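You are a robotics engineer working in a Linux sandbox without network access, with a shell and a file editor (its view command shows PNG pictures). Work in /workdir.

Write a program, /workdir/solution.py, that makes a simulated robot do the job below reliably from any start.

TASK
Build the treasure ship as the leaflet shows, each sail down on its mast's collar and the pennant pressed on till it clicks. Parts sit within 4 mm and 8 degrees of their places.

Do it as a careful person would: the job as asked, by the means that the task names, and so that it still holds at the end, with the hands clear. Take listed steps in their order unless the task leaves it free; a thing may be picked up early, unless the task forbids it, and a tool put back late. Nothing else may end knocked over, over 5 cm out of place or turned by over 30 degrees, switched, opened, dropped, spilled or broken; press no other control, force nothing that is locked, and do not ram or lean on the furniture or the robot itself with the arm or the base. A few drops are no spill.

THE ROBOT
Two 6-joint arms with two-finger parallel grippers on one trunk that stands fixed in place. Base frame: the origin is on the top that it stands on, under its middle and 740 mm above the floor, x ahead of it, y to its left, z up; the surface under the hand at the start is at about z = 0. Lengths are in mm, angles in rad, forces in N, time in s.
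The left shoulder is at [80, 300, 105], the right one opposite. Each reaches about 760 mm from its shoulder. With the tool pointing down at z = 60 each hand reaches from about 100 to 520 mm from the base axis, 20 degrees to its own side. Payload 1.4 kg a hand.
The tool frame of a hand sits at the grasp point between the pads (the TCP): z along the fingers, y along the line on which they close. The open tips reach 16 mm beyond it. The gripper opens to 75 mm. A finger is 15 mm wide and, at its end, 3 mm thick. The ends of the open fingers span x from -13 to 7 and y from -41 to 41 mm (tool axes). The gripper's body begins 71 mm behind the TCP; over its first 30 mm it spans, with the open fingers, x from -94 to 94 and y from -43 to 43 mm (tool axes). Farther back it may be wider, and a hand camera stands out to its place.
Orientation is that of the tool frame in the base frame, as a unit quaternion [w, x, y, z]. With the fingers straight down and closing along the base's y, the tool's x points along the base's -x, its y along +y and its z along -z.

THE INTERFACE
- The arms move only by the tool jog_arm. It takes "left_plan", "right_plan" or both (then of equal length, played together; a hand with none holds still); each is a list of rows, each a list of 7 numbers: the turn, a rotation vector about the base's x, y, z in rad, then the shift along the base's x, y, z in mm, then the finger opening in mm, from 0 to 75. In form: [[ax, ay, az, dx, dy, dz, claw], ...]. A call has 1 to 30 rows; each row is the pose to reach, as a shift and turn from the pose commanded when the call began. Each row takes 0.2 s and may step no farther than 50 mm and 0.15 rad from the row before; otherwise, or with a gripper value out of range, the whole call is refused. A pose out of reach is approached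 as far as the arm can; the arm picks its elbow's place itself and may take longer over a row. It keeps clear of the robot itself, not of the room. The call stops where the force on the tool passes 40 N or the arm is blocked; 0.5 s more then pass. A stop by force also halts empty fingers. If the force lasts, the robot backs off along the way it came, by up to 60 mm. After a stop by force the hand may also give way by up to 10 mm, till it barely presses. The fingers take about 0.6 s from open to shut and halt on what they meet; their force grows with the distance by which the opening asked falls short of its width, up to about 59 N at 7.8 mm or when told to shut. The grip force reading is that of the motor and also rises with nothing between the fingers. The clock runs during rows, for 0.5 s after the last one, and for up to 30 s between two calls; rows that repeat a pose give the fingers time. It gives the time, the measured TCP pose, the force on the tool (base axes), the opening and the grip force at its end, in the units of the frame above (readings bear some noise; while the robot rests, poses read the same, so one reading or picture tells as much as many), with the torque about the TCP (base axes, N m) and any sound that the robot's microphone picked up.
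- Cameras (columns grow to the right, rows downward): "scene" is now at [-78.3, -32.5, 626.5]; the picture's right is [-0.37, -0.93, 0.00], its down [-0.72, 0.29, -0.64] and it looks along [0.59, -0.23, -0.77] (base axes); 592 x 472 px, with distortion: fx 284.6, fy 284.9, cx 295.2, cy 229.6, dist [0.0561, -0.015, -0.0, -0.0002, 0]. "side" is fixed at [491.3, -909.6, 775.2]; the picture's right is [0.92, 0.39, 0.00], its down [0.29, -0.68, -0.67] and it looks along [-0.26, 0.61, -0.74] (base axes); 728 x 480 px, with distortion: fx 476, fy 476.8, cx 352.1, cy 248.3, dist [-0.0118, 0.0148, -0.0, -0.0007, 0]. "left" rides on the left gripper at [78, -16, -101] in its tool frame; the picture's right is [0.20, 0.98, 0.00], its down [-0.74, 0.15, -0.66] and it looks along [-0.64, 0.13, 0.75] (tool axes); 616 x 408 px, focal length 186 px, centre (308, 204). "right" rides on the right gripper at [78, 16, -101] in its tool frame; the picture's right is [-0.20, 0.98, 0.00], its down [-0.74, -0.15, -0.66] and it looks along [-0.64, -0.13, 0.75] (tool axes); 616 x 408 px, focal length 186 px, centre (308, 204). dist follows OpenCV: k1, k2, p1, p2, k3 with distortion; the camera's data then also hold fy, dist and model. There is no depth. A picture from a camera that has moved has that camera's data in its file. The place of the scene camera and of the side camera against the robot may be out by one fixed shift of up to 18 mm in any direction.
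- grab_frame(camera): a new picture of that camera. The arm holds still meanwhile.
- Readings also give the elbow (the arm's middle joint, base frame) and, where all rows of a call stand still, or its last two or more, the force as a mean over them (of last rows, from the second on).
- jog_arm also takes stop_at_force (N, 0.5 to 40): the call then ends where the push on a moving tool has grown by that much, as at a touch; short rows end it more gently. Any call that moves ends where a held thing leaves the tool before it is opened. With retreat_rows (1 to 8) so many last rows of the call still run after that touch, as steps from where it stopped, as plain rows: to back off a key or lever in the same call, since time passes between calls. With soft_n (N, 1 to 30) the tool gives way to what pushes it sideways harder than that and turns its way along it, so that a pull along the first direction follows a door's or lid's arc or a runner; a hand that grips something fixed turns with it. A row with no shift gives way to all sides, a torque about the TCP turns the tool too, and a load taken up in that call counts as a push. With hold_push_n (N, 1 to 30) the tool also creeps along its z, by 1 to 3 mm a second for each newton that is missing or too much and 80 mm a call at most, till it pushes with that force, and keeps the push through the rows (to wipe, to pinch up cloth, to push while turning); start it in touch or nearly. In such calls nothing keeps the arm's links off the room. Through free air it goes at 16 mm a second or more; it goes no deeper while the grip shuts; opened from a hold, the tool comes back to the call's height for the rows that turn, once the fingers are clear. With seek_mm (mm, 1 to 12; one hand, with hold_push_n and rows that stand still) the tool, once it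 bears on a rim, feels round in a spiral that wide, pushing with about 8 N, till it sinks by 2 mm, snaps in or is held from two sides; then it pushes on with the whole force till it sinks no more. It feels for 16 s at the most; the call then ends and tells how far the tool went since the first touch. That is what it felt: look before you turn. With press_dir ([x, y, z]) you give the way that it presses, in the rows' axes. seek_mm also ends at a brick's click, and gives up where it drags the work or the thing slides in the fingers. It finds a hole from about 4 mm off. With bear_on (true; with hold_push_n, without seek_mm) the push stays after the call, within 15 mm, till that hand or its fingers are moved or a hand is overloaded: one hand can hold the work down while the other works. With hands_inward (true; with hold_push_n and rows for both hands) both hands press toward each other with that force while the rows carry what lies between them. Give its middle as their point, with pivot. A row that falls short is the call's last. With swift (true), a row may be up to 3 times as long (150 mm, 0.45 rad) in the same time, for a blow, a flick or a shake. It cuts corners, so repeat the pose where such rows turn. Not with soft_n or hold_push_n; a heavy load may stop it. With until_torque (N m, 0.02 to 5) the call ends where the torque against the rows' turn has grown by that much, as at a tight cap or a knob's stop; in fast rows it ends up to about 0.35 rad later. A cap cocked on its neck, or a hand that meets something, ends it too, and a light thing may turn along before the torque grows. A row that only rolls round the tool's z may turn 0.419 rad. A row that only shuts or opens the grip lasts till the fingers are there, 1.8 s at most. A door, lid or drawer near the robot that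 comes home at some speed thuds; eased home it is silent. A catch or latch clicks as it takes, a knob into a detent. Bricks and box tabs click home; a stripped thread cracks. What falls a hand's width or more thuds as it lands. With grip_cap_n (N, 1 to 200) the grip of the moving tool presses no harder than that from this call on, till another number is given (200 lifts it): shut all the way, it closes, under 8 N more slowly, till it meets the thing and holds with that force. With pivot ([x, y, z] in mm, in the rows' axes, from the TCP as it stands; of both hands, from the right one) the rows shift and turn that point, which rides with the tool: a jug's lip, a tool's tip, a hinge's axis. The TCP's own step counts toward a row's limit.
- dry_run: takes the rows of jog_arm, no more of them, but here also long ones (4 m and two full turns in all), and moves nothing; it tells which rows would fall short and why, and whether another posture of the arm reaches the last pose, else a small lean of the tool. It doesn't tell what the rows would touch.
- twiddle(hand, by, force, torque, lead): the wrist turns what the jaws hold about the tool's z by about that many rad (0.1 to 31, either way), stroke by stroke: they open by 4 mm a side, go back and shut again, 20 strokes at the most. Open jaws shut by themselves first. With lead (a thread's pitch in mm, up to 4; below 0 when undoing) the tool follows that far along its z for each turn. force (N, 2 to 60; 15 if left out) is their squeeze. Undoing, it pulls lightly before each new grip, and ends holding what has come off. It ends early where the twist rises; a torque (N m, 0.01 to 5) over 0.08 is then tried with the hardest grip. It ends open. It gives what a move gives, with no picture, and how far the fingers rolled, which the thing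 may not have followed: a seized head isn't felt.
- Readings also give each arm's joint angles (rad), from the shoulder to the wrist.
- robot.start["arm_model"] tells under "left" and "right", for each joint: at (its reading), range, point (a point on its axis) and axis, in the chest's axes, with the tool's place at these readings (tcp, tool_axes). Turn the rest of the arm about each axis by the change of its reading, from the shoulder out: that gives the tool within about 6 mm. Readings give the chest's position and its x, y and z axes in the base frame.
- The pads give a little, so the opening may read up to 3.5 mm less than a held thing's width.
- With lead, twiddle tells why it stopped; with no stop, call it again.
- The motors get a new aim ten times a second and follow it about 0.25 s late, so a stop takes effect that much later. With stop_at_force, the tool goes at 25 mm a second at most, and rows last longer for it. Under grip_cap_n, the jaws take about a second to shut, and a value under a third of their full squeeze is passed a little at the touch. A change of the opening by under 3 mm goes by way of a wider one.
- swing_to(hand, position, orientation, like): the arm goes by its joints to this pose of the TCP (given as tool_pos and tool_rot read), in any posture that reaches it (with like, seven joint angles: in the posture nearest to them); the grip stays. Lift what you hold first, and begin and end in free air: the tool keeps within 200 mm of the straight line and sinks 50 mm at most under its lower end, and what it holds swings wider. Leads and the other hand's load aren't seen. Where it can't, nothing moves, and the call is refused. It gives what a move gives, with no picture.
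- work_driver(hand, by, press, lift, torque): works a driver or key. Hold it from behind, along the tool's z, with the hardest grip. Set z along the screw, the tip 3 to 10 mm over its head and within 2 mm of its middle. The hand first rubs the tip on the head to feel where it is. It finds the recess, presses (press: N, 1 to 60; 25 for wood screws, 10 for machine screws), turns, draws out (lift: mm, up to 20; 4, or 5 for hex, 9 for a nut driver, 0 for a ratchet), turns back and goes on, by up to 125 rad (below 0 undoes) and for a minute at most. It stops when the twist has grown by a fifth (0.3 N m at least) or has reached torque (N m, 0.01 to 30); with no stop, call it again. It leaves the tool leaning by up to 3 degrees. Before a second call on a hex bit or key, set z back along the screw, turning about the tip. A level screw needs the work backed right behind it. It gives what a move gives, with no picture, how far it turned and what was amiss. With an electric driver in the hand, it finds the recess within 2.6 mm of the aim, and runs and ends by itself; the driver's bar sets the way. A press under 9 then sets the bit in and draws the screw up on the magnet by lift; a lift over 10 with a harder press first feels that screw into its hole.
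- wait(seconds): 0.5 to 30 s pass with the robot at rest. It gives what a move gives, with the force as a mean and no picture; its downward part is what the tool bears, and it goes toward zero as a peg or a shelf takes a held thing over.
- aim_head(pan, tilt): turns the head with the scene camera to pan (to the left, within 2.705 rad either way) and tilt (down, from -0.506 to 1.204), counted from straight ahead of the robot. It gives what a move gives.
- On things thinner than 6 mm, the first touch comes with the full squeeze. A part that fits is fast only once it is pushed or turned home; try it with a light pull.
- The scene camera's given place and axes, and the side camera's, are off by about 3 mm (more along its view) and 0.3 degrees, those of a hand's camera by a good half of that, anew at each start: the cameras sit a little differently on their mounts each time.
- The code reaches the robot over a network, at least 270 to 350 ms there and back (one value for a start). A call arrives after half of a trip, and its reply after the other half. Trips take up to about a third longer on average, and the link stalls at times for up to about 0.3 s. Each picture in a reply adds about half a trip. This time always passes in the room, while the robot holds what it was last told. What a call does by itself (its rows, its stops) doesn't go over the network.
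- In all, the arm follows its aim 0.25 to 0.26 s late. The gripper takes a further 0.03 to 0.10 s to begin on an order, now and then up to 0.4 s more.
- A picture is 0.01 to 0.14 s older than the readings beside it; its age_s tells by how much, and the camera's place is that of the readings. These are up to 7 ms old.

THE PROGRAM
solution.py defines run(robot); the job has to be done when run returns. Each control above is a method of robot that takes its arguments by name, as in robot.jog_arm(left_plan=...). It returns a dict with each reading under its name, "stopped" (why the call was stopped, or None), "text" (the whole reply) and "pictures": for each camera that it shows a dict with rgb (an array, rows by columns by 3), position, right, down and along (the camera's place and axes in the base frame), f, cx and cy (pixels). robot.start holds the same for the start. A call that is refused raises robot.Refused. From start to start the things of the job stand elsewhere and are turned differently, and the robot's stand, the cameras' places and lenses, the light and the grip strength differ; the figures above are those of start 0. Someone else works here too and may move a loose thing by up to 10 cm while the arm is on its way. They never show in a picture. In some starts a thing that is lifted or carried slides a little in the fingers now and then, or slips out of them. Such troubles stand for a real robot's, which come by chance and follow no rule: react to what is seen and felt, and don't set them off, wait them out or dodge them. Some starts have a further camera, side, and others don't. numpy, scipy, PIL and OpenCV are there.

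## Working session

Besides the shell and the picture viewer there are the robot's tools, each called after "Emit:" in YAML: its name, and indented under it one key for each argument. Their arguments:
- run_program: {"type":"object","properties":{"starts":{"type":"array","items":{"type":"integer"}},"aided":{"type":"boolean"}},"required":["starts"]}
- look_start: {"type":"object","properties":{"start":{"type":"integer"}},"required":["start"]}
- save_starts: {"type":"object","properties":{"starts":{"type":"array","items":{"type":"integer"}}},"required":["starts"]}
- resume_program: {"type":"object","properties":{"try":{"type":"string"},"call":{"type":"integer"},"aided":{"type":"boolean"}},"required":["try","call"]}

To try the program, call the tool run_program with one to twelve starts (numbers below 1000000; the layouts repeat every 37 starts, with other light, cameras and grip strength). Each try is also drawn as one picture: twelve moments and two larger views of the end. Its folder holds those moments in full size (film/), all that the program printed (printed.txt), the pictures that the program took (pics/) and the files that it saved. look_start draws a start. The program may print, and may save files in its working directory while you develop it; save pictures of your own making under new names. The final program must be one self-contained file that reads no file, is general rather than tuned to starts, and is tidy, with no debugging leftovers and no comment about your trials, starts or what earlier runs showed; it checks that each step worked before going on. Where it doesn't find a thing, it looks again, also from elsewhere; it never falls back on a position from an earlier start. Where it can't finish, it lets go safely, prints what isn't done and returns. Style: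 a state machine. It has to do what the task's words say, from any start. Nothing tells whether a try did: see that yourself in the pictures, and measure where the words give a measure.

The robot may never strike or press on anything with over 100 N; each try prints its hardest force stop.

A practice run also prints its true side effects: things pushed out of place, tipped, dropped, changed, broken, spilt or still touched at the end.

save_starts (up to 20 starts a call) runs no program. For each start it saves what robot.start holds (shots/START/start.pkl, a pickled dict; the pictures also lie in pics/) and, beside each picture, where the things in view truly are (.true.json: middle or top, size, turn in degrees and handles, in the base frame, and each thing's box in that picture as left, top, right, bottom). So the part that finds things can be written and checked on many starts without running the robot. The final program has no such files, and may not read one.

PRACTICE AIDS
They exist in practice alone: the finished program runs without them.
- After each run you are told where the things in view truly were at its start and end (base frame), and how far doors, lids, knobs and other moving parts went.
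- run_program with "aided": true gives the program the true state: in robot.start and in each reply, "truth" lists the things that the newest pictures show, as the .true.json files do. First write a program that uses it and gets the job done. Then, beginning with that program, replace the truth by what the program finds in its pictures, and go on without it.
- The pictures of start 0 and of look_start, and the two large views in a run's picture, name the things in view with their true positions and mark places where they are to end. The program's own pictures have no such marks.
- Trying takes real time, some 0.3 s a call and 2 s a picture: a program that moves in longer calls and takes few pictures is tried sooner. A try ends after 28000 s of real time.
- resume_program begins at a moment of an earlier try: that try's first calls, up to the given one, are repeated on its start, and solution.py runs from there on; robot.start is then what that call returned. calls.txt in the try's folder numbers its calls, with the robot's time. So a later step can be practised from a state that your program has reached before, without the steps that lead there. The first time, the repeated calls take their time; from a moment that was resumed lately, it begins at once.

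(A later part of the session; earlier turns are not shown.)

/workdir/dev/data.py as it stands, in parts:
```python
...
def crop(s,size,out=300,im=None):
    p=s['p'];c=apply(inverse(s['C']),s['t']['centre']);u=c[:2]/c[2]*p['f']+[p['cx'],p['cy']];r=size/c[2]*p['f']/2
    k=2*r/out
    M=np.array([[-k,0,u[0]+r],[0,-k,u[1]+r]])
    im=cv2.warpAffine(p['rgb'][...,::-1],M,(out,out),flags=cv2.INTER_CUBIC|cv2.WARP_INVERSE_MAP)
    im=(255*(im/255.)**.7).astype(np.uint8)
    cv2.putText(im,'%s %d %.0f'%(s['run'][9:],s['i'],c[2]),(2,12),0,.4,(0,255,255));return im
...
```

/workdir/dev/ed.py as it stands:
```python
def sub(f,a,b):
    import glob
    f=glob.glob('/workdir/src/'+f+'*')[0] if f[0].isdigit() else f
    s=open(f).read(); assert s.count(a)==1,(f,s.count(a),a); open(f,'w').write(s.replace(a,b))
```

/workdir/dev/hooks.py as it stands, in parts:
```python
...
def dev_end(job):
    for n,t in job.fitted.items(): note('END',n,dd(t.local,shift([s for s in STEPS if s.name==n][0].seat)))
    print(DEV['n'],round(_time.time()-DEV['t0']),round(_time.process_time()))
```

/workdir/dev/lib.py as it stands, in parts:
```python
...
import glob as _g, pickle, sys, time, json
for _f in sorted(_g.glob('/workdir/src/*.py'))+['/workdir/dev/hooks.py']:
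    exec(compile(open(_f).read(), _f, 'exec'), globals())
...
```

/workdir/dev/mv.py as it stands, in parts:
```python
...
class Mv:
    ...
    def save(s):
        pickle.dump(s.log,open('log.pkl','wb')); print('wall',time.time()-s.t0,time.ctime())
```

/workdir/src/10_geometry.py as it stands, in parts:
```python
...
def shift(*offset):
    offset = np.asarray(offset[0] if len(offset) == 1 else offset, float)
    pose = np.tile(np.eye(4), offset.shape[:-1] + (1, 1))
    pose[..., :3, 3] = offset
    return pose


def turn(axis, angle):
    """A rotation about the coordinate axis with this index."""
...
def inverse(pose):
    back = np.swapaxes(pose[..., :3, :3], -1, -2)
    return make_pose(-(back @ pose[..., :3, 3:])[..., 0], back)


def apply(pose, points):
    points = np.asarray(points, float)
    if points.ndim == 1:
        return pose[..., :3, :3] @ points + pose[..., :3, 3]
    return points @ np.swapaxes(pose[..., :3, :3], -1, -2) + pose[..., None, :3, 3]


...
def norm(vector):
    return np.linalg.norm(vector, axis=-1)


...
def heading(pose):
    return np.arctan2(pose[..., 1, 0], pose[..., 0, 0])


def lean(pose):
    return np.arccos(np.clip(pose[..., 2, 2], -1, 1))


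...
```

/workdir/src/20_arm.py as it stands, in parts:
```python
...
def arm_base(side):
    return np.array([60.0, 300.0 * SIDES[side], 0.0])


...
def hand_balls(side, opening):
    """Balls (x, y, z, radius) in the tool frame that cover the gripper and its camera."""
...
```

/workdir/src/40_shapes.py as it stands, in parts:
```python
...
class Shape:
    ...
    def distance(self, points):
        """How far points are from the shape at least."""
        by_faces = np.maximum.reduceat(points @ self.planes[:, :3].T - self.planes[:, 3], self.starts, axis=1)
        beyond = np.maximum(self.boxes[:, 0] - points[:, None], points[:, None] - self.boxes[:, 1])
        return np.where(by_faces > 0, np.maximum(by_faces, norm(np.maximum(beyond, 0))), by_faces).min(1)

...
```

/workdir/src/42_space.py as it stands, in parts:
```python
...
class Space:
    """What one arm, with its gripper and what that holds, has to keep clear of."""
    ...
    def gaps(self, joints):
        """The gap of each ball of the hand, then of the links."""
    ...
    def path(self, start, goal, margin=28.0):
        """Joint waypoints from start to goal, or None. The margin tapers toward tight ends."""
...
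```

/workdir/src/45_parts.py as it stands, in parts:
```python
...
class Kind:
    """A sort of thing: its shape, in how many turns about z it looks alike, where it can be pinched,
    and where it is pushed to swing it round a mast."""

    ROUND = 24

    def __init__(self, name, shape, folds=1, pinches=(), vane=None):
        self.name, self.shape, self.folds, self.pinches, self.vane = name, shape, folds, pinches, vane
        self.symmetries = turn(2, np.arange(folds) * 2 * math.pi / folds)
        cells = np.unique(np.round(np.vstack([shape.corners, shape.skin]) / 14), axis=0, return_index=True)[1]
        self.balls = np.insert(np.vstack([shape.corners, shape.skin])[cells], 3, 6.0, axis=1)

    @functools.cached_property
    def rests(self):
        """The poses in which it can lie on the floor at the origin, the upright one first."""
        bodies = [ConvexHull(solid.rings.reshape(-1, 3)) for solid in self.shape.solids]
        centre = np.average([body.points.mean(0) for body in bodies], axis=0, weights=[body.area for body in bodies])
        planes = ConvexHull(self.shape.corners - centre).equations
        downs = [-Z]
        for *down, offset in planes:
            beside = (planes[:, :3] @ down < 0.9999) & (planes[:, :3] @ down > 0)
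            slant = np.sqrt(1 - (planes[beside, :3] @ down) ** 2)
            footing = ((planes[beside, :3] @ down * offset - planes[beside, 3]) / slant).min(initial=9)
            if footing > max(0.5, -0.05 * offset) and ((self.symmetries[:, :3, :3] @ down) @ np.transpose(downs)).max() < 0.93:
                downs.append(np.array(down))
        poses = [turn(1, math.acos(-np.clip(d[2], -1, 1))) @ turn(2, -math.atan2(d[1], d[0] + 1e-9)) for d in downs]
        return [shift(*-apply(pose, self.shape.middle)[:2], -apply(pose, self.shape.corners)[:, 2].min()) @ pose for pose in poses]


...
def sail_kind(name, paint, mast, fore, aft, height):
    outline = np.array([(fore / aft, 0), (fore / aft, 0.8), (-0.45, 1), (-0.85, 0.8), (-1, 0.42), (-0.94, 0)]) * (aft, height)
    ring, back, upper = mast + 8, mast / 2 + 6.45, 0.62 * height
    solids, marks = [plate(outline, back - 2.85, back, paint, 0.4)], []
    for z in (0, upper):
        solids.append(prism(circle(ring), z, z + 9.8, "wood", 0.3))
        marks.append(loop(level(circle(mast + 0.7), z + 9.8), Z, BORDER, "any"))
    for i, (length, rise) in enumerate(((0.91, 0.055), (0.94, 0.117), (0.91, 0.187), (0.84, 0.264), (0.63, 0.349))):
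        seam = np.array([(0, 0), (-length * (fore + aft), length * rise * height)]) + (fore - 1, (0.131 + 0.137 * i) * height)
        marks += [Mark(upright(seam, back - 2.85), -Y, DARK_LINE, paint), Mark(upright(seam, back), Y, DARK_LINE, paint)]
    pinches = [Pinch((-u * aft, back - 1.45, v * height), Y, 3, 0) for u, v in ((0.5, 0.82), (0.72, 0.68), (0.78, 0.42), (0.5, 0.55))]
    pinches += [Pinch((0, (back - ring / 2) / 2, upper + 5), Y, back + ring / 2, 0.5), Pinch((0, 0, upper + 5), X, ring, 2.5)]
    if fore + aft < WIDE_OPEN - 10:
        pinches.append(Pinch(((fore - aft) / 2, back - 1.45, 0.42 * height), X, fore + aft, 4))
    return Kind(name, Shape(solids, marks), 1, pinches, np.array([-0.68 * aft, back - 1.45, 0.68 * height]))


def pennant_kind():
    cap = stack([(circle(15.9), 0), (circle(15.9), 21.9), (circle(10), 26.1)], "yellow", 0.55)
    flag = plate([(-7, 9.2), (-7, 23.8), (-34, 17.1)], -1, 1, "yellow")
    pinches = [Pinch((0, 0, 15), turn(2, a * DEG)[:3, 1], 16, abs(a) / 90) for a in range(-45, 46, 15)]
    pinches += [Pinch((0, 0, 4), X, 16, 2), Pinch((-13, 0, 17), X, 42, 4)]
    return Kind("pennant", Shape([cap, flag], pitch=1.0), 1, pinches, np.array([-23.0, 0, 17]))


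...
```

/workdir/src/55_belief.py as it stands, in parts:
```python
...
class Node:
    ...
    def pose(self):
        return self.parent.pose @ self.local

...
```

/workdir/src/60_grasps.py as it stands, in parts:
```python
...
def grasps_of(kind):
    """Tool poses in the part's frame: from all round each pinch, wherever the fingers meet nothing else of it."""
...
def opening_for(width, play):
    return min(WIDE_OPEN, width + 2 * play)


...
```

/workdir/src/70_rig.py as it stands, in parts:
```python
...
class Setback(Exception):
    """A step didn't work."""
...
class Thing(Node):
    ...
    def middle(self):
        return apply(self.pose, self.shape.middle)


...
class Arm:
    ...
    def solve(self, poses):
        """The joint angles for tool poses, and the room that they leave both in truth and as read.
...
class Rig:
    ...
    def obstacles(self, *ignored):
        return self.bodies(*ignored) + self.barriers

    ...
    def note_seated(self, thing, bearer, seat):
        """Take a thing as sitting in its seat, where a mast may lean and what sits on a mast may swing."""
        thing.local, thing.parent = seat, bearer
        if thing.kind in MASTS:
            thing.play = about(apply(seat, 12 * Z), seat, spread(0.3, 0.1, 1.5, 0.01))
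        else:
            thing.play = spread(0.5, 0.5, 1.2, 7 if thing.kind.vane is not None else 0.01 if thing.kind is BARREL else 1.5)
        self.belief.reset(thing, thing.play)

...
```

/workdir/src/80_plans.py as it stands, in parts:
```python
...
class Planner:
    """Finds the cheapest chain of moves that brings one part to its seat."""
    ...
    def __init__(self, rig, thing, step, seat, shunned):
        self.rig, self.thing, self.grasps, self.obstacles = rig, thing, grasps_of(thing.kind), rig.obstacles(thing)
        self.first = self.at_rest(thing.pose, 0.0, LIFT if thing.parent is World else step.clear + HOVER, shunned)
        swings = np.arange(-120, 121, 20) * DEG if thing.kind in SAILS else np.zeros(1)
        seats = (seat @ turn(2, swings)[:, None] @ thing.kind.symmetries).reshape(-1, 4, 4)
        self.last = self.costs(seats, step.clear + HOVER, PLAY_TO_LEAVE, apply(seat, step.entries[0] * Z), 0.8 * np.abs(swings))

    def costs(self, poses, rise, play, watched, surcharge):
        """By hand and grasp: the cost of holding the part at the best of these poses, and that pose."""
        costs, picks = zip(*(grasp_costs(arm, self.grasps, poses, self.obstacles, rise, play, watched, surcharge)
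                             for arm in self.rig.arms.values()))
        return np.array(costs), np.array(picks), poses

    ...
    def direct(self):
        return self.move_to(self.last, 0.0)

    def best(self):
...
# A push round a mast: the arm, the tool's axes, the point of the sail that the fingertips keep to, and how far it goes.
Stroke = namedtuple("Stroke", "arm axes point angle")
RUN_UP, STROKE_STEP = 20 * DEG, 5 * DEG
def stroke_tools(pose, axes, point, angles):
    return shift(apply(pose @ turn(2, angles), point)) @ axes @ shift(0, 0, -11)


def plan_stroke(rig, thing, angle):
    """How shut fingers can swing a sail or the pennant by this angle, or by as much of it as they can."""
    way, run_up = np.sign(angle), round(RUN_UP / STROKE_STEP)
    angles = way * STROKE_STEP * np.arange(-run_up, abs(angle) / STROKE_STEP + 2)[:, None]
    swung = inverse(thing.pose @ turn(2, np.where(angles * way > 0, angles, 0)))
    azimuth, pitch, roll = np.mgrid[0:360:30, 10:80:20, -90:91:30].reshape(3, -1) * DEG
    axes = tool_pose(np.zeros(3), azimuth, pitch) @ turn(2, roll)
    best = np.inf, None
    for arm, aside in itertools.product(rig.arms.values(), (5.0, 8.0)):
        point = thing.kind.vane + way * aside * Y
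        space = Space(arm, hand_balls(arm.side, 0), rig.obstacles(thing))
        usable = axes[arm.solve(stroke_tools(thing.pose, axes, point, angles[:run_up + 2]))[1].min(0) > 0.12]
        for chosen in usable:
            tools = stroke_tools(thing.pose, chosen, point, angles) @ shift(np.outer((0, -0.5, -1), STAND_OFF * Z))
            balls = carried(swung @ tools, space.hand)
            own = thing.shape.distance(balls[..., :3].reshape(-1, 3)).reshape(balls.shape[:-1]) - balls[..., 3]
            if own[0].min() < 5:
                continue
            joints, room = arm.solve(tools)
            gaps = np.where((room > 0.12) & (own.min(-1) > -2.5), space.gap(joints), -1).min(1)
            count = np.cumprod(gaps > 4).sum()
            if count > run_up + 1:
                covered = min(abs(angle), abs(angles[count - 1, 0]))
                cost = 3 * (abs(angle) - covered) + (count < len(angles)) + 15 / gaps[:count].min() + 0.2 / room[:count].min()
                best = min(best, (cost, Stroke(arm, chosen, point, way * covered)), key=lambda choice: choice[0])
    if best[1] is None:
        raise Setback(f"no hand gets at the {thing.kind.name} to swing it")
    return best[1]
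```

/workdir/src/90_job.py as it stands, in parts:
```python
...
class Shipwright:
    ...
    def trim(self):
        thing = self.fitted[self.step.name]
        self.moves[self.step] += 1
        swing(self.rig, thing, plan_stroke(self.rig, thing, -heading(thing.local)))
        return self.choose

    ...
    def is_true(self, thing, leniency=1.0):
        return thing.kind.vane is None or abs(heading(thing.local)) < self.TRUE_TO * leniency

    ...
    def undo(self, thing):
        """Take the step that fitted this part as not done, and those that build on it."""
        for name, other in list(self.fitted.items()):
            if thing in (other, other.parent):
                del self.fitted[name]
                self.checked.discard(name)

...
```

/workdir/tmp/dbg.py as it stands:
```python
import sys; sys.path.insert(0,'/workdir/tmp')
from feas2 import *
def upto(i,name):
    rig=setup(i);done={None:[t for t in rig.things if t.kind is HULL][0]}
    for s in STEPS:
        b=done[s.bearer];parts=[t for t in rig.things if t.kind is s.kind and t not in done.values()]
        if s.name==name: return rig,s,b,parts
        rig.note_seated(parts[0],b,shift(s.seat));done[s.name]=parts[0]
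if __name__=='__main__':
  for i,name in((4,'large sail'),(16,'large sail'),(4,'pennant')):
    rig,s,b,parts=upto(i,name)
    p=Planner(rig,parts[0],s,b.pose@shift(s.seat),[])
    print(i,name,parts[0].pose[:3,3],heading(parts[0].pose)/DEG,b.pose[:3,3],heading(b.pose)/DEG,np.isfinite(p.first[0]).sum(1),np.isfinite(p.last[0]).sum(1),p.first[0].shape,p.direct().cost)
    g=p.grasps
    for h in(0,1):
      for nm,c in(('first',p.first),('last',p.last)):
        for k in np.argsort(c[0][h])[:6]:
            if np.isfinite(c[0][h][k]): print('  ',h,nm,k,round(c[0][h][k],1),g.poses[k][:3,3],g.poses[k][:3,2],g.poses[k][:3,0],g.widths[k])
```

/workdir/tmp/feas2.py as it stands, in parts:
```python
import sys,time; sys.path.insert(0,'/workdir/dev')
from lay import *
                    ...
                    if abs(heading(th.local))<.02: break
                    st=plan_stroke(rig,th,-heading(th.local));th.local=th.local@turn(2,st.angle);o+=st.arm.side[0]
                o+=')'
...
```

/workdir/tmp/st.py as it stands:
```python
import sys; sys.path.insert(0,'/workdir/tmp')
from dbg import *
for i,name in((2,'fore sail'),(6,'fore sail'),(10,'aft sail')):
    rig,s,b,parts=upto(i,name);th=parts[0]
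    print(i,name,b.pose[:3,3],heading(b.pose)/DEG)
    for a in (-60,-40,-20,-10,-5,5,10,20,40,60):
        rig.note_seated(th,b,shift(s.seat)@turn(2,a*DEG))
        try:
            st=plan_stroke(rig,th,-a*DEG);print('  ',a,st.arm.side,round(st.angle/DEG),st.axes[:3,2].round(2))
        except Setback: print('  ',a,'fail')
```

```bash
cd /workdir; cat > tmp/e.py <<'E'
import sys; sys.path.insert(0,'/workdir/dev')
from ed import sub
sub('45','pinches=(), vane=None):','pinches=(), vanes=()):')
sub('45','self.pinches, self.vane = name, shape, folds, pinches, vane','self.pinches, self.vanes = name, shape, folds, pinches, vanes')
sub('45','and where it is pushed to swing','and where it can be pushed to swing')
sub('45','''    return Kind(name, Shape(solids, marks), 1, pinches, np.array([-0.68 * aft, back - 1.45, 0.68 * height]))''','''    vanes = [(-u * aft, back - 1.45, v * height) for u, v in ((0.68, 0.68), (0.85, 0.45), (0.5, 0.88))]
    return Kind(name, Shape(solids, marks), 1, pinches, vanes)''')
sub('45','pinches, np.array([-23.0, 0, 17]))','pinches, [(-23, 0, 17)])')
sub('70','7 if thing.kind.vane is not None else','7 if thing.kind.vanes else')
sub('90','return thing.kind.vane is None or','return not thing.kind.vanes or')
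sub('90','''        swing(self.rig, thing, plan_stroke(self.rig, thing, -heading(thing.local)))
''','''        stroke = plan_stroke(self.rig, thing, thing.pose, -heading(thing.local))
        if stroke is None:
            self.undo(thing)
            raise Setback(f"no hand gets at the {self.step.name} to swing it")
        swing(self.rig, thing, stroke)
''')
sub('80','''def plan_stroke(rig, thing, angle):
    """How shut fingers can swing a sail or the pennant by this angle, or by as much of it as they can."""''','''def strokes(rig, thing, pose, angle):
    """The ways in which shut fingers can swing a sail or the pennant by this angle or some of it, each with its cost."""''')
sub('80','swung = inverse(thing.pose @ turn','swung = inverse(pose @ turn')
sub('80','''    best = np.inf, None
    for arm, aside in itertools.product(rig.arms.values(), (5.0, 8.0)):
        point = thing.kind.vane + way * aside * Y''','''    for (rank, vane), aside, arm in itertools.product(enumerate(thing.kind.vanes), (5.0, 8.0), rig.arms.values()):
        point = vane + way * aside * Y''')
sub('80','stroke_tools(thing.pose, axes, point, angles[:run_up + 2])','stroke_tools(pose, axes, point, angles[:run_up + 2])')
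sub('80','stroke_tools(thing.pose, chosen, point, angles)','stroke_tools(pose, chosen, point, angles)')
sub('80','''                best = min(best, (cost, Stroke(arm, chosen, point, way * covered)), key=lambda choice: choice[0])
    if best[1] is None:
        raise Setback(f"no hand gets at the {thing.kind.name} to swing it")
    return best[1]''','''                yield Stroke(cost + 0.6 * rank, arm, chosen, point, way * covered)


def plan_stroke(rig, thing):
    return min(strokes(rig, thing, thing.pose, -heading(thing.local)), key=lambda stroke: stroke.cost, default=None)


def swings_of(rig, thing, seat):
    """By how much a part may be turned as it goes in, since it can be swung round afterwards."""
    swings = [0.0]
    for step in (20 * DEG, -20 * DEG) if thing.kind in SAILS else ():
        for swing in step * np.arange(1, 7):
            if all(stroke.angle != -step for stroke in strokes(rig, thing, seat @ turn(2, swing), -step)):
                break
            swings.append(swing)
    return np.array(swings)''')
sub('80','Stroke = namedtuple("Stroke", "arm axes point angle")','Stroke = namedtuple("Stroke", "cost arm axes point angle")')
sub('80','''        swings = np.arange(-120, 121, 20) * DEG if thing.kind in SAILS else np.zeros(1)
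''','''        swings = swings_of(rig, thing, seat)
''')
sub('90','plan_stroke(self.rig, thing, thing.pose, -heading(thing.local))','plan_stroke(self.rig, thing)')
sub('tmp/st.py','st=plan_stroke(rig,th,-a*DEG);print(','st=plan_stroke(rig,th);print(st.point,round(st.cost,1),')
sub('tmp/st.py','except Setback','except AttributeError')
sub('tmp/feas2.py','plan_stroke(rig,th,-heading(th.local))','plan_stroke(rig,th)')
sub('tmp/feas2.py','except Setback','except (Setback,AttributeError)')
E
tail -n 6 tmp/feas_all.txt; python tmp/e.py; (python tmp/feas2.py 2 6 10 > tmp/f2.txt &); time python tmp/st.py; sleep 45; cat tmp/f2.txt
```

```text
26 l4 r4 l6 l6 r4 l4 r4 r5 r4 r5(40r) r12r(80r) r10r(20r) r14r 22s
27 r4 r4 r7 r4 l5 l5 l4 r5 r4 r7(20r) r7(-100rl) r10l(-20l) r13r 23s
28 r4 l5 r5 l6 l5 l4 r4 r5 r4 l6(40l) r6(-120rr) l5(40l) r23r 25s
29 r4 r4 r5 r4 r5 r9 r4 r5 r4 r7(-120r) r22l(100l) r13r(0) r6 20s
30 r4 r4 l7 r4 r5 l5 r4 r5 r4 r5(40r) r15(0) r4(20r) r6 18s
31 l4 l5 l5 l4 l4 l4 l4 r5 r4 r8(120rl) r8(-20r) l4(20l) r6 15s
2 fore sail [ 306.3 -305.2   16. ] -88.0
[-38.9  17.   33.3] 5.8    -60 right 25 [ 0.1  0.1 -1. ]
[-22.9  17.   65.1] 5.6    -40 right 30 [ 0.4  0.2 -0.9]
[-38.9  17.   33.3] 4.6    -20 left 15 [-0.  -0.9 -0.3]
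[-31.1  17.   50.3] 3.7    -10 left 10 [-0.  -0.9 -0.3]
[-31.1  17.   50.3] 3.7    -5 left 5 [-0.  -0.9 -0.3]
[-31.1   1.   50.3] 1.3    5 left -5 [ 0.8 -0.5 -0.3]
[-31.1   1.   50.3] 1.3    10 left -10 [ 0.8 -0.5 -0.3]
[-31.1   1.   50.3] 1.3    20 left -20 [ 0.8 -0.5 -0.3]
[-31.1   1.   50.3] 1.3    40 left -40 [ 0.8 -0.5 -0.3]
[-31.1   1.   50.3] 1.4    60 left -60 [ 0.8 -0.5 -0.3]
6 fore sail [314.1 308.3  16. ] 82.0
[-31.1  17.   50.3] 1.2    -60 left 60 [ 0.8  0.  -0.6]
[-31.1  17.   50.3] 1.2    -40 left 40 [ 0.8  0.  -0.6]
[-31.1  17.   50.3] 1.2    -20 left 20 [ 0.8  0.  -0.6]
[-31.1  17.   50.3] 1.1    -10 right 10 [ 0.8  0.5 -0.3]
[-31.1  17.   50.3] 1.1    -5 right 5 [ 0.8  0.5 -0.3]
   5 fail
   10 fail
   20 fail
[-22.9   1.   65.1] 7.4    40 left -25 [ 0.4 -0.2 -0.9]
[-38.9   1.   33.3] 6.7    60 left -20 [ 0.1 -0.1 -1. ]
10 aft sail [382.1 -41.7  16. ] 121.99999999999999
[-31.1  17.   50.3] 1.1    -60 right 60 [ 0.9  0.  -0.3]
[-31.1  17.   50.3] 1.1    -40 right 40 [ 0.8  0.5 -0.3]
[-31.1  17.   50.3] 1.1    -20 right 20 [ 0.7  0.4 -0.6]
[-31.1  17.   50.3] 1.0    -10 right 10 [ 0.7  0.4 -0.6]
[-31.1  17.   50.3] 1.0    -5 right 5 [ 0.7  0.4 -0.6]
[-31.1   1.   50.3] 2.5    5 right -5 [ 0.   0.5 -0.9]
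   10 fail
[-31.1   1.   50.3] 4.8    20 left -5 [-0.  -0.8 -0.6]
[-31.1   1.   50.3] 4.8    40 left -25 [-0.  -0.8 -0.6]
[-31.1   1.   50.3] 4.8    60 left -45 [-0.  -0.8 -0.6]
2 r4 r5 l11r l5 r5 l5 r4 r5 r4 l4(0) r11r(80r) r6(100r) r18r 65s
6 l4 l4 l5 l4 l5 l4 r4 l6 l4 l5(-80l) r10l(-60l) l6(-80l) l13 52s
real	1m43.807s
user	1m10.125s
sys	0m0.382s
```

```bash
cd /workdir; cat > tmp/e.py <<'E'
import sys; sys.path.insert(0,'/workdir/dev')
from ed import sub
sub('90','''        if stroke is None:
            self.undo(thing)
            raise Setback(f"no hand gets at the {self.step.name} to swing it")
        swing(self.rig, thing, stroke)
''','''        if stroke:
            swing(self.rig, thing, stroke)
        elif self.is_true(thing, 1.8):
            self.checked.add(self.step.name)
        else:
            self.undo(thing)
            raise Setback(f"no hand gets at the {self.step.name} to swing it")
''')
sub('dev/hooks.py','round(_time.process_time()))','round(_time.process_time()),__import__("resource").getrusage(0).ru_maxrss//1000)')
E
python tmp/e.py; sleep 100; cat tmp/f2.txt | tail -1; tail -n 5 tmp/feas_all.txt; pgrep -f feas2
```

```text
10 l4 l5 l5 l11 r5 l7 r4 r5 l4 l6(-120r) l6(-0) r8(100l) r14l 33s
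32 l4 l4 FAIL:chest l4 l5 l4 r4 r5 l5(80l) l5(40l) r6 15s
33 l4 l4 l5 l4 l4 l7 r4 r5 r4 r6(100r) l7(120r) r7(-60l) r13l 32s
34 l4 l4 r5 r4 l7 r9 r4 r5 r4 r6(-120r) r9(40l) r5(-100r) r21r 38s
35 l4 l4 l5 l4 FAIL:roof l6 r4 r6 r4 r5(60r) l7(120r) l4(-0) l12l 27s
36 l5 l5 l5 l4 r6 l5 r4 r5 r4 r6(120l) r6(100r) r10l(20l) r17r 20s
```

```bash
cd /workdir; cat > tmp/t.py <<'E'
import sys; sys.path.insert(0,'/workdir/tmp')
from dbg import *
for i,name in((32,'chest'),(35,'roof'),(29,'fore sail'),(30,'fore sail'),(21,'aft sail'),(34,'pennant'),(28,'pennant')):
    try: rig,s,b,parts=upto(i,name)
    except Exception as e: print(e);continue
    p=Planner(rig,parts[0],s,b.pose@shift(s.seat),[])
    print(i,name,parts[0].pose[:3,3],heading(parts[0].pose)/DEG,[norm(parts[0].middle[:2]-arm_base(s)[:2]).round() for s in SIDES],b.pose[:3,3],heading(b.pose)/DEG,np.isfinite(p.first[0]).sum(1),np.isfinite(p.last[0]).sum(1),p.first[0].min(),p.direct().cost)
    print('   near',[(t.kind.name,(t.middle-parts[0].middle).round().tolist()) for t in rig.things if t is not parts[0] and t.shape.distance(apply(inverse(t.pose),parts[0].middle[None]))[0]<70])
E
python tmp/t.py; python - <<'E'
from PIL import Image
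import glob
a=[Image.open(glob.glob(f'/workdir/shots/{i}/pics/*scene.png')[0]).crop((60,40,532,340)).resize((708,450)) for i in (32,35)]
o=Image.new('RGB',(1416,450));[o.paste(x,(708*i,0)) for i,x in enumerate(a)];o.save('/workdir/tmp/a.png')
E
```

```text
32 chest [601. 247.   0.] 142.0 [np.float64(544.0), np.float64(769.0)] [217. -19.   0.] -154.0 [0 0] [68 78] inf inf
   near []
35 roof [539. 374.   0.] 66.0 [np.float64(485.0), np.float64(827.0)] [222.6 114.2  40. ] -6.0 [0 0] [126  54] inf inf
   near [('leaflet', [28.0, -265.0, 122.0])]
29 fore sail [ 468.3 -606.7    0. ] 64.0 [np.float64(1004.0), np.float64(513.0)] [ 191.8 -254.7   16. ] 178.0 [0 8] [90  5] 6.1883051807249805 inf
   near [('rigging tray', [-135.0, 136.0, -24.0])]
30 fore sail [ 292.1 -579.3    8. ] 17.000000000000004 [np.float64(909.0), np.float64(356.0)] [ 410.  -207.8   16. ] -21.0 [  0 169] [ 62 149] 1.3919146024291884 5.254981627572291
   near [('rigging tray', [49.0, 98.0, -32.0])]
21 aft sail [ 545.4 -290.2    0. ] -63.0 [np.float64(748.0), np.float64(480.0)] [344.8 124.4  16. ] -85.0 [0 8] [225 139] 6.996320801078948 14.900606579955454
   near [('leaflet', [18.0, 276.0, 98.0])]
34 pennant [ 618.8 -544.1    0. ] -123.0 [np.float64(1007.0), np.float64(612.0)] [310.8 -87.3  16. ] 178.0 [0 5] [64 68] 6.44173630270408 inf
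   near []
28 pennant [ 127.  -218.8    0. ] 90.0 [np.float64(536.0), np.float64(96.0)] [196.2 -70.3  16. ] -146.0 [5 8] [24 56] 5.165437399295694 inf
   near [('rigging tray', [198.0, -103.0, -0.0])]
```

View /workdir/tmp/a.png

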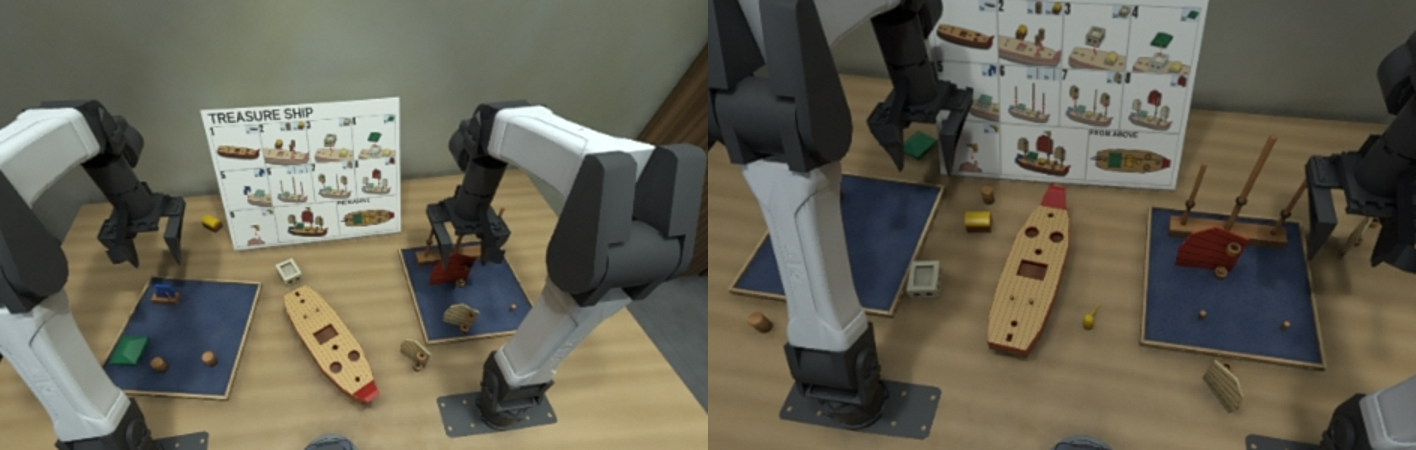

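```bash
cd /workdir; cat > tmp/t.py <<'E'
import sys; sys.path.insert(0,'/workdir/tmp')
from dbg import *
np.set_printoptions(precision=2)
for i,name in((32,'chest'),(35,'roof')):
    rig,s,b,parts=upto(i,name);th=parts[0];g=grasps_of(th.kind);arm=rig.arms['left']
    tools=(th.pose@th.kind.symmetries@g.poses[:,None])
    for k,j in itertools.product(range(len(tools)),range(2)):
        at=tools[k,j];st=np.array([at,at@shift(0,0,-50),shift(0,0,35)@at]);q,room=arm.solve(st)
        if room[0]>-.15 and at[2,2]<-.2 and g.costs[k]<1:
            sp=Space(arm,hand_balls('left',opening_for(g.widths[k],9)),rig.obstacles(th));gp=sp.gaps(q)
            print(i,k,g.poses[k][:3,3].round(),g.widths[k],'pitch',round(180-lean(at)/DEG),room,q[0],gp.min(1).round(),gp.argmin(1),len(sp.hand))
E
python tmp/t.py
```

```text
32 19 [-4.  0. 17.] 40 pitch 75 [0.42 0.42 0.42] [ 0.1   0.66  1.98 -0.71  0.73  0.24] [-57. -44. -22.] [84 84 84] 85
32 20 [-4.  0. 18.] 40 pitch 60 [0.42 0.42 0.42] [ 0.06  0.61  1.77 -0.16  0.61  0.41] [-20.  -9.   9.] [84 84 61] 85
32 21 [-4.  0. 19.] 40 pitch 45 [0.42 0.42 0.42] [0.01 0.68 1.47 0.32 0.45 0.51] [-2. 16. -8.] [61 61 61] 85
32 22 [-4.  0. 20.] 40 pitch 30 [0.42 0.42 0.37] [-0.05  0.86  1.05  0.79  0.29  0.55] [ -1.  -7. -13.] [65 61 62] 85
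32 43 [-10.   0.  20.] 40 pitch 75 [0.42 0.42 0.42] [ 0.11  0.64  2.   -0.71  0.74  0.25] [-54. -41. -19.] [84 84 84] 85
32 44 [-9.  0. 23.] 40 pitch 60 [0.42 0.42 0.42] [ 0.06  0.59  1.79 -0.15  0.61  0.42] [-16.  -4.  15.] [84 84 61] 85
32 45 [-8.  0. 25.] 40 pitch 45 [0.42 0.42 0.42] [0.01 0.66 1.48 0.34 0.46 0.51] [-6. 21. -3.] [61 61 61] 85
32 46 [-6.  0. 27.] 40 pitch 30 [0.42 0.42 0.35] [-0.04  0.85  1.04  0.81  0.29  0.55] [ -0.  -2. -13.] [62 61 62] 85
32 115 [ 4.  0. 17.] 40 pitch 75 [0.42 0.42 0.42] [ 0.1   0.66  1.98 -0.71  0.73  0.24] [-57. -44. -22.] [84 84 84] 85
32 116 [ 4.  0. 18.] 40 pitch 60 [0.42 0.42 0.42] [ 0.06  0.61  1.77 -0.16  0.61  0.41] [-20.  -9.   9.] [84 84 61] 85
32 117 [ 4.  0. 19.] 40 pitch 45 [0.42 0.42 0.42] [0.01 0.68 1.47 0.32 0.45 0.51] [-2. 16. -8.] [61 61 61] 85
32 118 [ 4.  0. 20.] 40 pitch 30 [0.42 0.42 0.37] [-0.05  0.86  1.05  0.79  0.29  0.55] [ -1.  -7. -13.] [65 61 62] 85
32 139 [10.  0. 20.] 40 pitch 75 [0.42 0.42 0.42] [ 0.11  0.64  2.   -0.71  0.74  0.25] [-54. -41. -19.] [84 84 84] 85
32 140 [ 9.  0. 23.] 40 pitch 60 [0.42 0.42 0.42] [ 0.06  0.59  1.79 -0.15  0.61  0.42] [-16.  -4.  15.] [84 84 61] 85
32 141 [ 8.  0. 25.] 40 pitch 45 [0.42 0.42 0.42] [0.01 0.66 1.48 0.34 0.46 0.51] [-6. 21. -3.] [61 61 61] 85
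32 142 [ 6.  0. 27.] 40 pitch 30 [0.42 0.42 0.35] [-0.04  0.85  1.04  0.81  0.29  0.55] [ -0.  -2. -13.] [62 61 62] 85
32 385 [ 0.  2. 14.] 28 pitch 15 [0.05 0.07 0.05] [-0.24  1.01  0.84  1.19 -0.24  2.01] [-41. -21. -35.] [96 96 96] 85
32 386 [ 0.  1. 14.] 28 pitch 30 [0.08 0.14 0.08] [-0.31  0.92  1.12  0.9  -0.49  1.98] [-41. -17. -24.] [96 70 96] 85
32 387 [ 0.  0. 14.] 28 pitch 45 [0.07 0.17 0.07] [-0.36  0.9   1.31  0.65 -0.74  1.99] [-39. -17. -21.] [96 64 96] 85
32 388 [ 0. -1. 14.] 28 pitch 60 [-0.01  0.15 -0.01] [-0.4   0.93  1.44  0.34 -0.99  2.07] [-42. -17. -25.] [96 63 96] 85
32 403 [0. 4. 8.] 28 pitch 75 [0.35 0.29 0.35] [-0.37  0.83  1.57 -0.08 -1.18 -0.71] [-66. -53. -31.] [84 84 84] 85
32 404 [0. 4. 9.] 28 pitch 60 [0.42 0.42 0.42] [-0.32  0.83  1.35  0.44 -0.95 -0.95] [-29. -17. -18.] [84 68 84] 85
32 405 [ 0.  4. 10.] 28 pitch 45 [0.42 0.42 0.42] [-0.25  0.89  1.1   0.77 -0.7  -1.02] [-39. -15. -21.] [96 71 96] 85
32 406 [ 0.  4. 11.] 28 pitch 30 [ 0.18  0.09 -0.04] [-0.18  1.04  0.73  1.11 -0.46 -1.02] [-35. -24. -41.] [96 96 96] 85
32 409 [ 0. -1. 20.] 28 pitch 15 [0.06 0.08 0.06] [-0.24  1.    0.83  1.2  -0.24  2.  ] [-46. -16. -30.] [96 96 96] 85
32 410 [ 0. -4. 19.] 28 pitch 30 [0.09 0.15 0.09] [-0.32  0.9   1.12  0.92 -0.49  1.97] [-36. -16. -19.] [96 73 96] 85
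32 411 [ 0. -6. 18.] 28 pitch 45 [0.09 0.19 0.09] [-0.37  0.89  1.31  0.66 -0.74  1.97] [-34. -17. -17.] [96 73 72] 85
32 412 [ 0. -8. 16.] 28 pitch 60 [0.01 0.18 0.01] [-0.41  0.93  1.45  0.36 -1.    2.04] [-38. -17. -21.] [96 73 96] 85
32 427 [ 0. 10. 11.] 28 pitch 75 [0.35 0.28 0.35] [-0.38  0.82  1.57 -0.05 -1.19 -0.73] [-63. -50. -28.] [84 84 84] 85
32 428 [ 0.  9. 14.] 28 pitch 60 [0.42 0.42 0.42] [-0.33  0.82  1.34  0.46 -0.96 -0.96] [-25. -18. -18.] [84 71 72] 85
32 429 [ 0.  8. 16.] 28 pitch 45 [0.42 0.42 0.42] [-0.26  0.88  1.09  0.8  -0.71 -1.03] [-34. -19. -17.] [96 68 72] 85
32 430 [ 0.  6. 18.] 28 pitch 30 [ 0.16  0.05 -0.1 ] [-0.18  1.04  0.71  1.13 -0.46 -1.03] [-39. -19. -37.] [96 96 96] 85
32 481 [ 0. -2. 14.] 28 pitch 15 [0.05 0.07 0.05] [-0.24  1.01  0.84  1.19 -0.24  2.01] [-41. -21. -35.] [96 96 96] 85
32 482 [ 0. -1. 14.] 28 pitch 30 [0.08 0.14 0.08] [-0.31  0.92  1.12  0.9  -0.49  1.98] [-41. -17. -24.] [96 70 96] 85
32 483 [ 0. -0. 14.] 28 pitch 45 [0.07 0.17 0.07] [-0.36  0.9   1.31  0.65 -0.74  1.99] [-39. -17. -21.] [96 64 96] 85
32 484 [ 0.  1. 14.] 28 pitch 60 [-0.01  0.15 -0.01] [-0.4   0.93  1.44  0.34 -0.99  2.07] [-42. -17. -25.] [96 63 96] 85
32 499 [ 0. -4.  8.] 28 pitch 75 [0.35 0.29 0.35] [-0.37  0.83  1.57 -0.08 -1.18 -0.71] [-66. -53. -31.] [84 84 84] 85
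32 500 [ 0. -4.  9.] 28 pitch 60 [0.42 0.42 0.42] [-0.32  0.83  1.35  0.44 -0.95 -0.95] [-29. -17. -18.] [84 68 84] 85
32 501 [ 0. -4. 10.] 28 pitch 45 [0.42 0.42 0.42] [-0.25  0.89  1.1   0.77 -0.7  -1.02] [-39. -15. -21.] [96 71 96] 85
32 502 [ 0. -4. 11.] 28 pitch 30 [ 0.18  0.09 -0.04] [-0.18  1.04  0.73  1.11 -0.46 -1.02] [-35. -24. -41.] [96 96 96] 85
32 505 [ 0.  1. 20.] 28 pitch 15 [0.06 0.08 0.06] [-0.24  1.    0.83  1.2  -0.24  2.  ] [-46. -16. -30.] [96 96 96] 85
32 506 [ 0.  4. 19.] 28 pitch 30 [0.09 0.15 0.09] [-0.32  0.9   1.12  0.92 -0.49  1.97] [-36. -16. -19.] [96 73 96] 85
32 507 [ 0.  6. 18.] 28 pitch 45 [0.09 0.19 0.09] [-0.37  0.89  1.31  0.66 -0.74  1.97] [-34. -17. -17.] [96 73 72] 85
32 508 [ 0.  8. 16.] 28 pitch 60 [0.01 0.18 0.01] [-0.41  0.93  1.45  0.36 -1.    2.04] [-38. -17. -21.] [96 73 96] 85
32 523 [  0. -10.  11.] 28 pitch 75 [0.35 0.28 0.35] [-0.38  0.82  1.57 -0.05 -1.19 -0.73] [-63. -50. -28.] [84 84 84] 85
32 524 [ 0. -9. 14.] 28 pitch 60 [0.42 0.42 0.42] [-0.33  0.82  1.34  0.46 -0.96 -0.96] [-25. -18. -18.] [84 71 72] 85
32 525 [ 0. -8. 16.] 28 pitch 45 [0.42 0.42 0.42] [-0.26  0.88  1.09  0.8  -0.71 -1.03] [-34. -19. -17.] [96 68 72] 85
32 526 [ 0. -6. 18.] 28 pitch 30 [ 0.16  0.05 -0.1 ] [-0.18  1.04  0.71  1.13 -0.46 -1.03] [-39. -19. -37.] [96 96 96] 85
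35 19 [0. 4. 9.] 48 pitch 75 [0.42 0.42 0.42] [ 0.38  0.55  2.25 -0.86  0.77  0.26] [-65. -52. -30.] [84 84 84] 85
35 20 [ 0.  4. 10.] 48 pitch 60 [0.42 0.42 0.42] [ 0.33  0.46  2.07 -0.29  0.63  0.44] [-28. -11.  -1.] [84 84 84] 85
35 21 [ 0.  4. 11.] 48 pitch 45 [0.42 0.42 0.42] [0.27 0.49 1.82 0.18 0.47 0.53] [-4.  6.  9.] [ 2 84 53] 85
35 22 [ 0.  4. 12.] 48 pitch 30 [0.42 0.42 0.42] [0.21 0.61 1.5  0.59 0.3  0.57] [ -4.  12. -12.] [33 61 61] 85
35 23 [ 0.  4. 13.] 48 pitch 15 [0.42 0.39 0.4 ] [0.16 0.83 1.09 1.   0.14 0.56] [-3. -9. -7.] [33 61 57] 85
35 43 [ 0. 10. 12.] 48 pitch 75 [0.42 0.42 0.42] [ 0.39  0.52  2.27 -0.85  0.78  0.27] [-62. -49. -27.] [84 84 84] 85
35 44 [ 0.  9. 15.] 48 pitch 60 [0.42 0.42 0.42] [ 0.34  0.43  2.08 -0.27  0.64  0.44] [-24.  -7.   3.] [84 84 84] 85
35 45 [ 0.  8. 17.] 48 pitch 45 [0.42 0.42 0.42] [0.28 0.47 1.82 0.2  0.47 0.54] [ 0.  8. 10.] [61 84 53] 85
35 46 [ 0.  6. 19.] 48 pitch 30 [0.42 0.42 0.42] [0.22 0.6  1.5  0.61 0.3  0.57] [-3. 17. -7.] [61 61 61] 85
35 47 [ 0.  4. 20.] 48 pitch 15 [0.42 0.36 0.37] [0.16 0.82 1.07 1.03 0.14 0.56] [ -3. -13. -11.] [58 61 57] 85
35 115 [ 0. -4.  9.] 48 pitch 75 [0.42 0.42 0.42] [ 0.38  0.55  2.25 -0.86  0.77  0.26] [-65. -52. -30.] [84 84 84] 85
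35 116 [ 0. -4. 10.] 48 pitch 60 [0.42 0.42 0.42] [ 0.33  0.46  2.07 -0.29  0.63  0.44] [-28. -11.  -1.] [84 84 84] 85
35 117 [ 0. -4. 11.] 48 pitch 45 [0.42 0.42 0.42] [0.27 0.49 1.82 0.18 0.47 0.53] [-4.  6.  9.] [ 2 84 53] 85
35 118 [ 0. -4. 12.] 48 pitch 30 [0.42 0.42 0.42] [0.21 0.61 1.5  0.59 0.3  0.57] [ -4.  12. -12.] [33 61 61] 85
35 119 [ 0. -4. 13.] 48 pitch 15 [0.42 0.39 0.4 ] [0.16 0.83 1.09 1.   0.14 0.56] [-3. -9. -7.] [ 2 61 57] 85
35 139 [  0. -10.  12.] 48 pitch 75 [0.42 0.42 0.42] [ 0.39  0.52  2.27 -0.85  0.78  0.27] [-62. -49. -27.] [84 84 84] 85
35 140 [ 0. -9. 15.] 48 pitch 60 [0.42 0.42 0.42] [ 0.34  0.43  2.08 -0.27  0.64  0.44] [-24.  -7.   3.] [84 84 84] 85
35 141 [ 0. -8. 17.] 48 pitch 45 [0.42 0.42 0.42] [0.28 0.47 1.82 0.2  0.47 0.54] [ 0.  8. 10.] [61 84 53] 85
35 142 [ 0. -6. 19.] 48 pitch 30 [0.42 0.42 0.42] [0.22 0.6  1.5  0.61 0.3  0.57] [-3. 17. -7.] [61 61 61] 85
35 143 [ 0. -4. 20.] 48 pitch 15 [0.42 0.36 0.37] [0.16 0.82 1.07 1.03 0.14 0.56] [ -3. -13. -11.] [58 61 57] 85
35 192 [-3.  0. 14.] 56 pitch 0 [-0.   -0.58 -0.58] [ 0.22  1.12  0.55  1.47  0.   -0.93] [-2. 22. 21.] [31 60 83] 85
35 192 [-3.  0. 14.] 56 pitch 0 [-0.01 -0.01 -0.01] [ 0.08  0.82  1.11  1.21 -0.    2.07] [-24. -24. -24.] [96 96 96] 85
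35 193 [-2.  0. 15.] 56 pitch 15 [0.06 0.09 0.06] [-0.    0.72  1.36  0.96 -0.24  2.  ] [-38. -10. -21.] [96 70 96] 85
35 194 [-1.  0. 15.] 56 pitch 30 [0.1  0.17 0.1 ] [-0.08  0.68  1.54  0.73 -0.49  1.95] [-33. -11. -18.] [96 73 64] 85
35 195 [-0.  0. 15.] 56 pitch 45 [0.11 0.22 0.11] [-0.15  0.7   1.67  0.51 -0.75  1.95] [-36. -16. -19.] [96 64 96] 85
35 196 [ 1.  0. 15.] 56 pitch 60 [0.05 0.24 0.05] [-0.19  0.76  1.77  0.23 -1.    2.01] [-44. -20. -26.] [96 96 96] 85
35 211 [-4.  0.  9.] 56 pitch 75 [0.33 0.26 0.33] [-0.16  0.66  1.88 -0.16 -1.2  -0.77] [-65. -52. -30.] [84 84 84] 85
35 212 [-4.  0. 10.] 56 pitch 60 [0.42 0.42 0.42] [-0.1   0.62  1.7   0.32 -0.96 -0.98] [-28. -15. -16.] [84 71 68] 85
35 213 [-4.  0. 11.] 56 pitch 45 [0.42 0.42 0.42] [-0.02  0.65  1.52  0.61 -0.71 -1.03] [-26. -10. -13.] [96 71 71] 85
35 214 [-4.  0. 12.] 56 pitch 30 [0.42 0.42 0.42] [ 0.06  0.72  1.3   0.85 -0.46 -1.03] [-32. -11. -21.] [96 71 96] 85
35 215 [-4.  0. 13.] 56 pitch 15 [0.42 0.25 0.28] [ 0.15  0.86  1.02  1.11 -0.22 -0.99] [-3. -2. 10.] [33 71 71] 85
35 215 [-4.  0. 13.] 56 pitch 15 [-0.11 -0.58 -0.21] [0.16 1.03 0.72 1.54 0.22 2.17] [-15. -12.  -5.] [64 30 64] 85
35 216 [-2.  0. 21.] 56 pitch 0 [-0.09 -0.58 -0.58] [ 0.22  1.16  0.46  1.53  0.   -0.93] [ 3. 23. 24.] [83 60 60] 85
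35 216 [-2.  0. 21.] 56 pitch 0 [-0.01 -0.01 -0.01] [ 0.08  0.81  1.1   1.23 -0.    2.07] [-25. -21. -25.] [96 96 96] 85
35 217 [ 1.  0. 21.] 56 pitch 15 [0.07 0.1  0.07] [-0.01  0.71  1.35  0.98 -0.24  1.99] [-34. -14. -17.] [96 30 70] 85
35 218 [ 4.  0. 20.] 56 pitch 30 [0.12 0.18 0.12] [-0.09  0.67  1.54  0.75 -0.49  1.94] [-29.  -6. -18.] [96 30 70] 85
35 219 [ 6.  0. 19.] 56 pitch 45 [0.13 0.24 0.13] [-0.16  0.69  1.67  0.53 -0.75  1.93] [-32. -12. -17.] [96 64 73] 85
35 220 [ 8.  0. 17.] 56 pitch 60 [0.08 0.27 0.08] [-0.2   0.76  1.77  0.26 -1.01  1.98] [-41. -19. -24.] [96 70 96] 85
35 235 [-10.   0.  12.] 56 pitch 75 [0.32 0.26 0.32] [-0.17  0.64  1.87 -0.12 -1.21 -0.8 ] [-62. -49. -27.] [84 84 84] 85
35 236 [-9.  0. 15.] 56 pitch 60 [0.42 0.42 0.42] [-0.11  0.61  1.7   0.35 -0.97 -1.  ] [-24. -13. -17.] [84 61 83] 85
35 237 [-8.  0. 17.] 56 pitch 45 [0.42 0.42 0.42] [-0.03  0.63  1.51  0.63 -0.71 -1.04] [-22.  -6. -17.] [96 71 71] 85
35 238 [-6.  0. 19.] 56 pitch 30 [0.42 0.42 0.42] [ 0.06  0.71  1.29  0.88 -0.46 -1.03] [-34.  -9. -17.] [96 68 96] 85
35 239 [-4.  0. 20.] 56 pitch 15 [0.4  0.22 0.25] [ 0.15  0.86  1.    1.14 -0.22 -0.99] [ 1. -2.  9.] [83 71 71] 85
35 239 [-4.  0. 20.] 56 pitch 15 [-0.11 -0.58 -0.58] [0.16 1.03 0.68 1.58 0.22 2.17] [-18. -10.  -9.] [64 30 30] 85
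35 288 [ 3.  0. 14.] 56 pitch 0 [-0.01 -0.01 -0.01] [ 0.08  0.82  1.11  1.21 -0.    2.07] [-24. -24. -24.] [96 96 96] 85
35 288 [ 3.  0. 14.] 56 pitch 0 [-0.   -0.58 -0.58] [ 0.22  1.12  0.55  1.47  0.   -0.93] [-2. 22. 21.] [31 60 83] 85
35 289 [ 2.  0. 15.] 56 pitch 15 [0.06 0.09 0.06] [-0.    0.72  1.36  0.96 -0.24  2.  ] [-38. -10. -21.] [96 70 96] 85
35 290 [ 1.  0. 15.] 56 pitch 30 [0.1  0.17 0.1 ] [-0.08  0.68  1.54  0.73 -0.49  1.95] [-33. -11. -18.] [96 73 64] 85
35 291 [ 0.  0. 15.] 56 pitch 45 [0.11 0.22 0.11] [-0.15  0.7   1.67  0.51 -0.75  1.95] [-36. -16. -19.] [96 64 96] 85
35 292 [-1.  0. 15.] 56 pitch 60 [0.05 0.24 0.05] [-0.19  0.76  1.77  0.23 -1.    2.01] [-44. -20. -26.] [96 96 96] 85
35 307 [4. 0. 9.] 56 pitch 75 [0.33 0.26 0.33] [-0.16  0.66  1.88 -0.16 -1.2  -0.77] [-65. -52. -30.] [84 84 84] 85
35 308 [ 4.  0. 10.] 56 pitch 60 [0.42 0.42 0.42] [-0.1   0.62  1.7   0.32 -0.96 -0.98] [-28. -15. -16.] [84 71 68] 85
35 309 [ 4.  0. 11.] 56 pitch 45 [0.42 0.42 0.42] [-0.02  0.65  1.52  0.61 -0.71 -1.03] [-26. -10. -13.] [96 71 71] 85
35 310 [ 4.  0. 12.] 56 pitch 30 [0.42 0.42 0.42] [ 0.06  0.72  1.3   0.85 -0.46 -1.03] [-32. -11. -21.] [96 71 96] 85
35 311 [ 4.  0. 13.] 56 pitch 15 [-0.11 -0.58 -0.21] [0.16 1.03 0.72 1.54 0.22 2.17] [-15. -12.  -5.] [64 30 64] 85
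35 311 [ 4.  0. 13.] 56 pitch 15 [0.42 0.25 0.28] [ 0.15  0.86  1.02  1.11 -0.22 -0.99] [-3. -2. 10.] [33 71 71] 85
35 312 [ 2.  0. 21.] 56 pitch 0 [-0.01 -0.01 -0.01] [ 0.08  0.81  1.1   1.23 -0.    2.07] [-25. -21. -25.] [96 96 96] 85
35 312 [ 2.  0. 21.] 56 pitch 0 [-0.09 -0.58 -0.58] [ 0.22  1.16  0.46  1.53  0.   -0.93] [ 3. 23. 24.] [83 60 60] 85
35 313 [-1.  0. 21.] 56 pitch 15 [0.07 0.1  0.07] [-0.01  0.71  1.35  0.98 -0.24  1.99] [-34. -14. -17.] [96 30 70] 85
35 314 [-4.  0. 20.] 56 pitch 30 [0.12 0.18 0.12] [-0.09  0.67  1.54  0.75 -0.49  1.94] [-29.  -6. -18.] [96 30 70] 85
35 315 [-6.  0. 19.] 56 pitch 45 [0.13 0.24 0.13] [-0.16  0.69  1.67  0.53 -0.75  1.93] [-32. -12. -17.] [96 64 73] 85
35 316 [-8.  0. 17.] 56 pitch 60 [0.08 0.27 0.08] [-0.2   0.76  1.77  0.26 -1.01  1.98] [-41. -19. -24.] [96 70 96] 85
35 331 [10.  0. 12.] 56 pitch 75 [0.32 0.26 0.32] [-0.17  0.64  1.87 -0.12 -1.21 -0.8 ] [-62. -49. -27.] [84 84 84] 85
35 332 [ 9.  0. 15.] 56 pitch 60 [0.42 0.42 0.42] [-0.11  0.61  1.7   0.35 -0.97 -1.  ] [-24. -13. -17.] [84 61 83] 85
35 333 [ 8.  0. 17.] 56 pitch 45 [0.42 0.42 0.42] [-0.03  0.63  1.51  0.63 -0.71 -1.04] [-22.  -6. -17.] [96 71 71] 85
35 334 [ 6.  0. 19.] 56 pitch 30 [0.42 0.42 0.42] [ 0.06  0.71  1.29  0.88 -0.46 -1.03] [-34.  -9. -17.] [96 68 96] 85
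35 335 [ 4.  0. 20.] 56 pitch 15 [-0.11 -0.58 -0.58] [0.16 1.03 0.68 1.58 0.22 2.17] [-18. -10.  -9.] [64 30 30] 85
35 335 [ 4.  0. 20.] 56 pitch 15 [0.4  0.22 0.25] [ 0.15  0.86  1.    1.14 -0.22 -0.99] [ 1. -2.  9.] [83 71 71] 85
```

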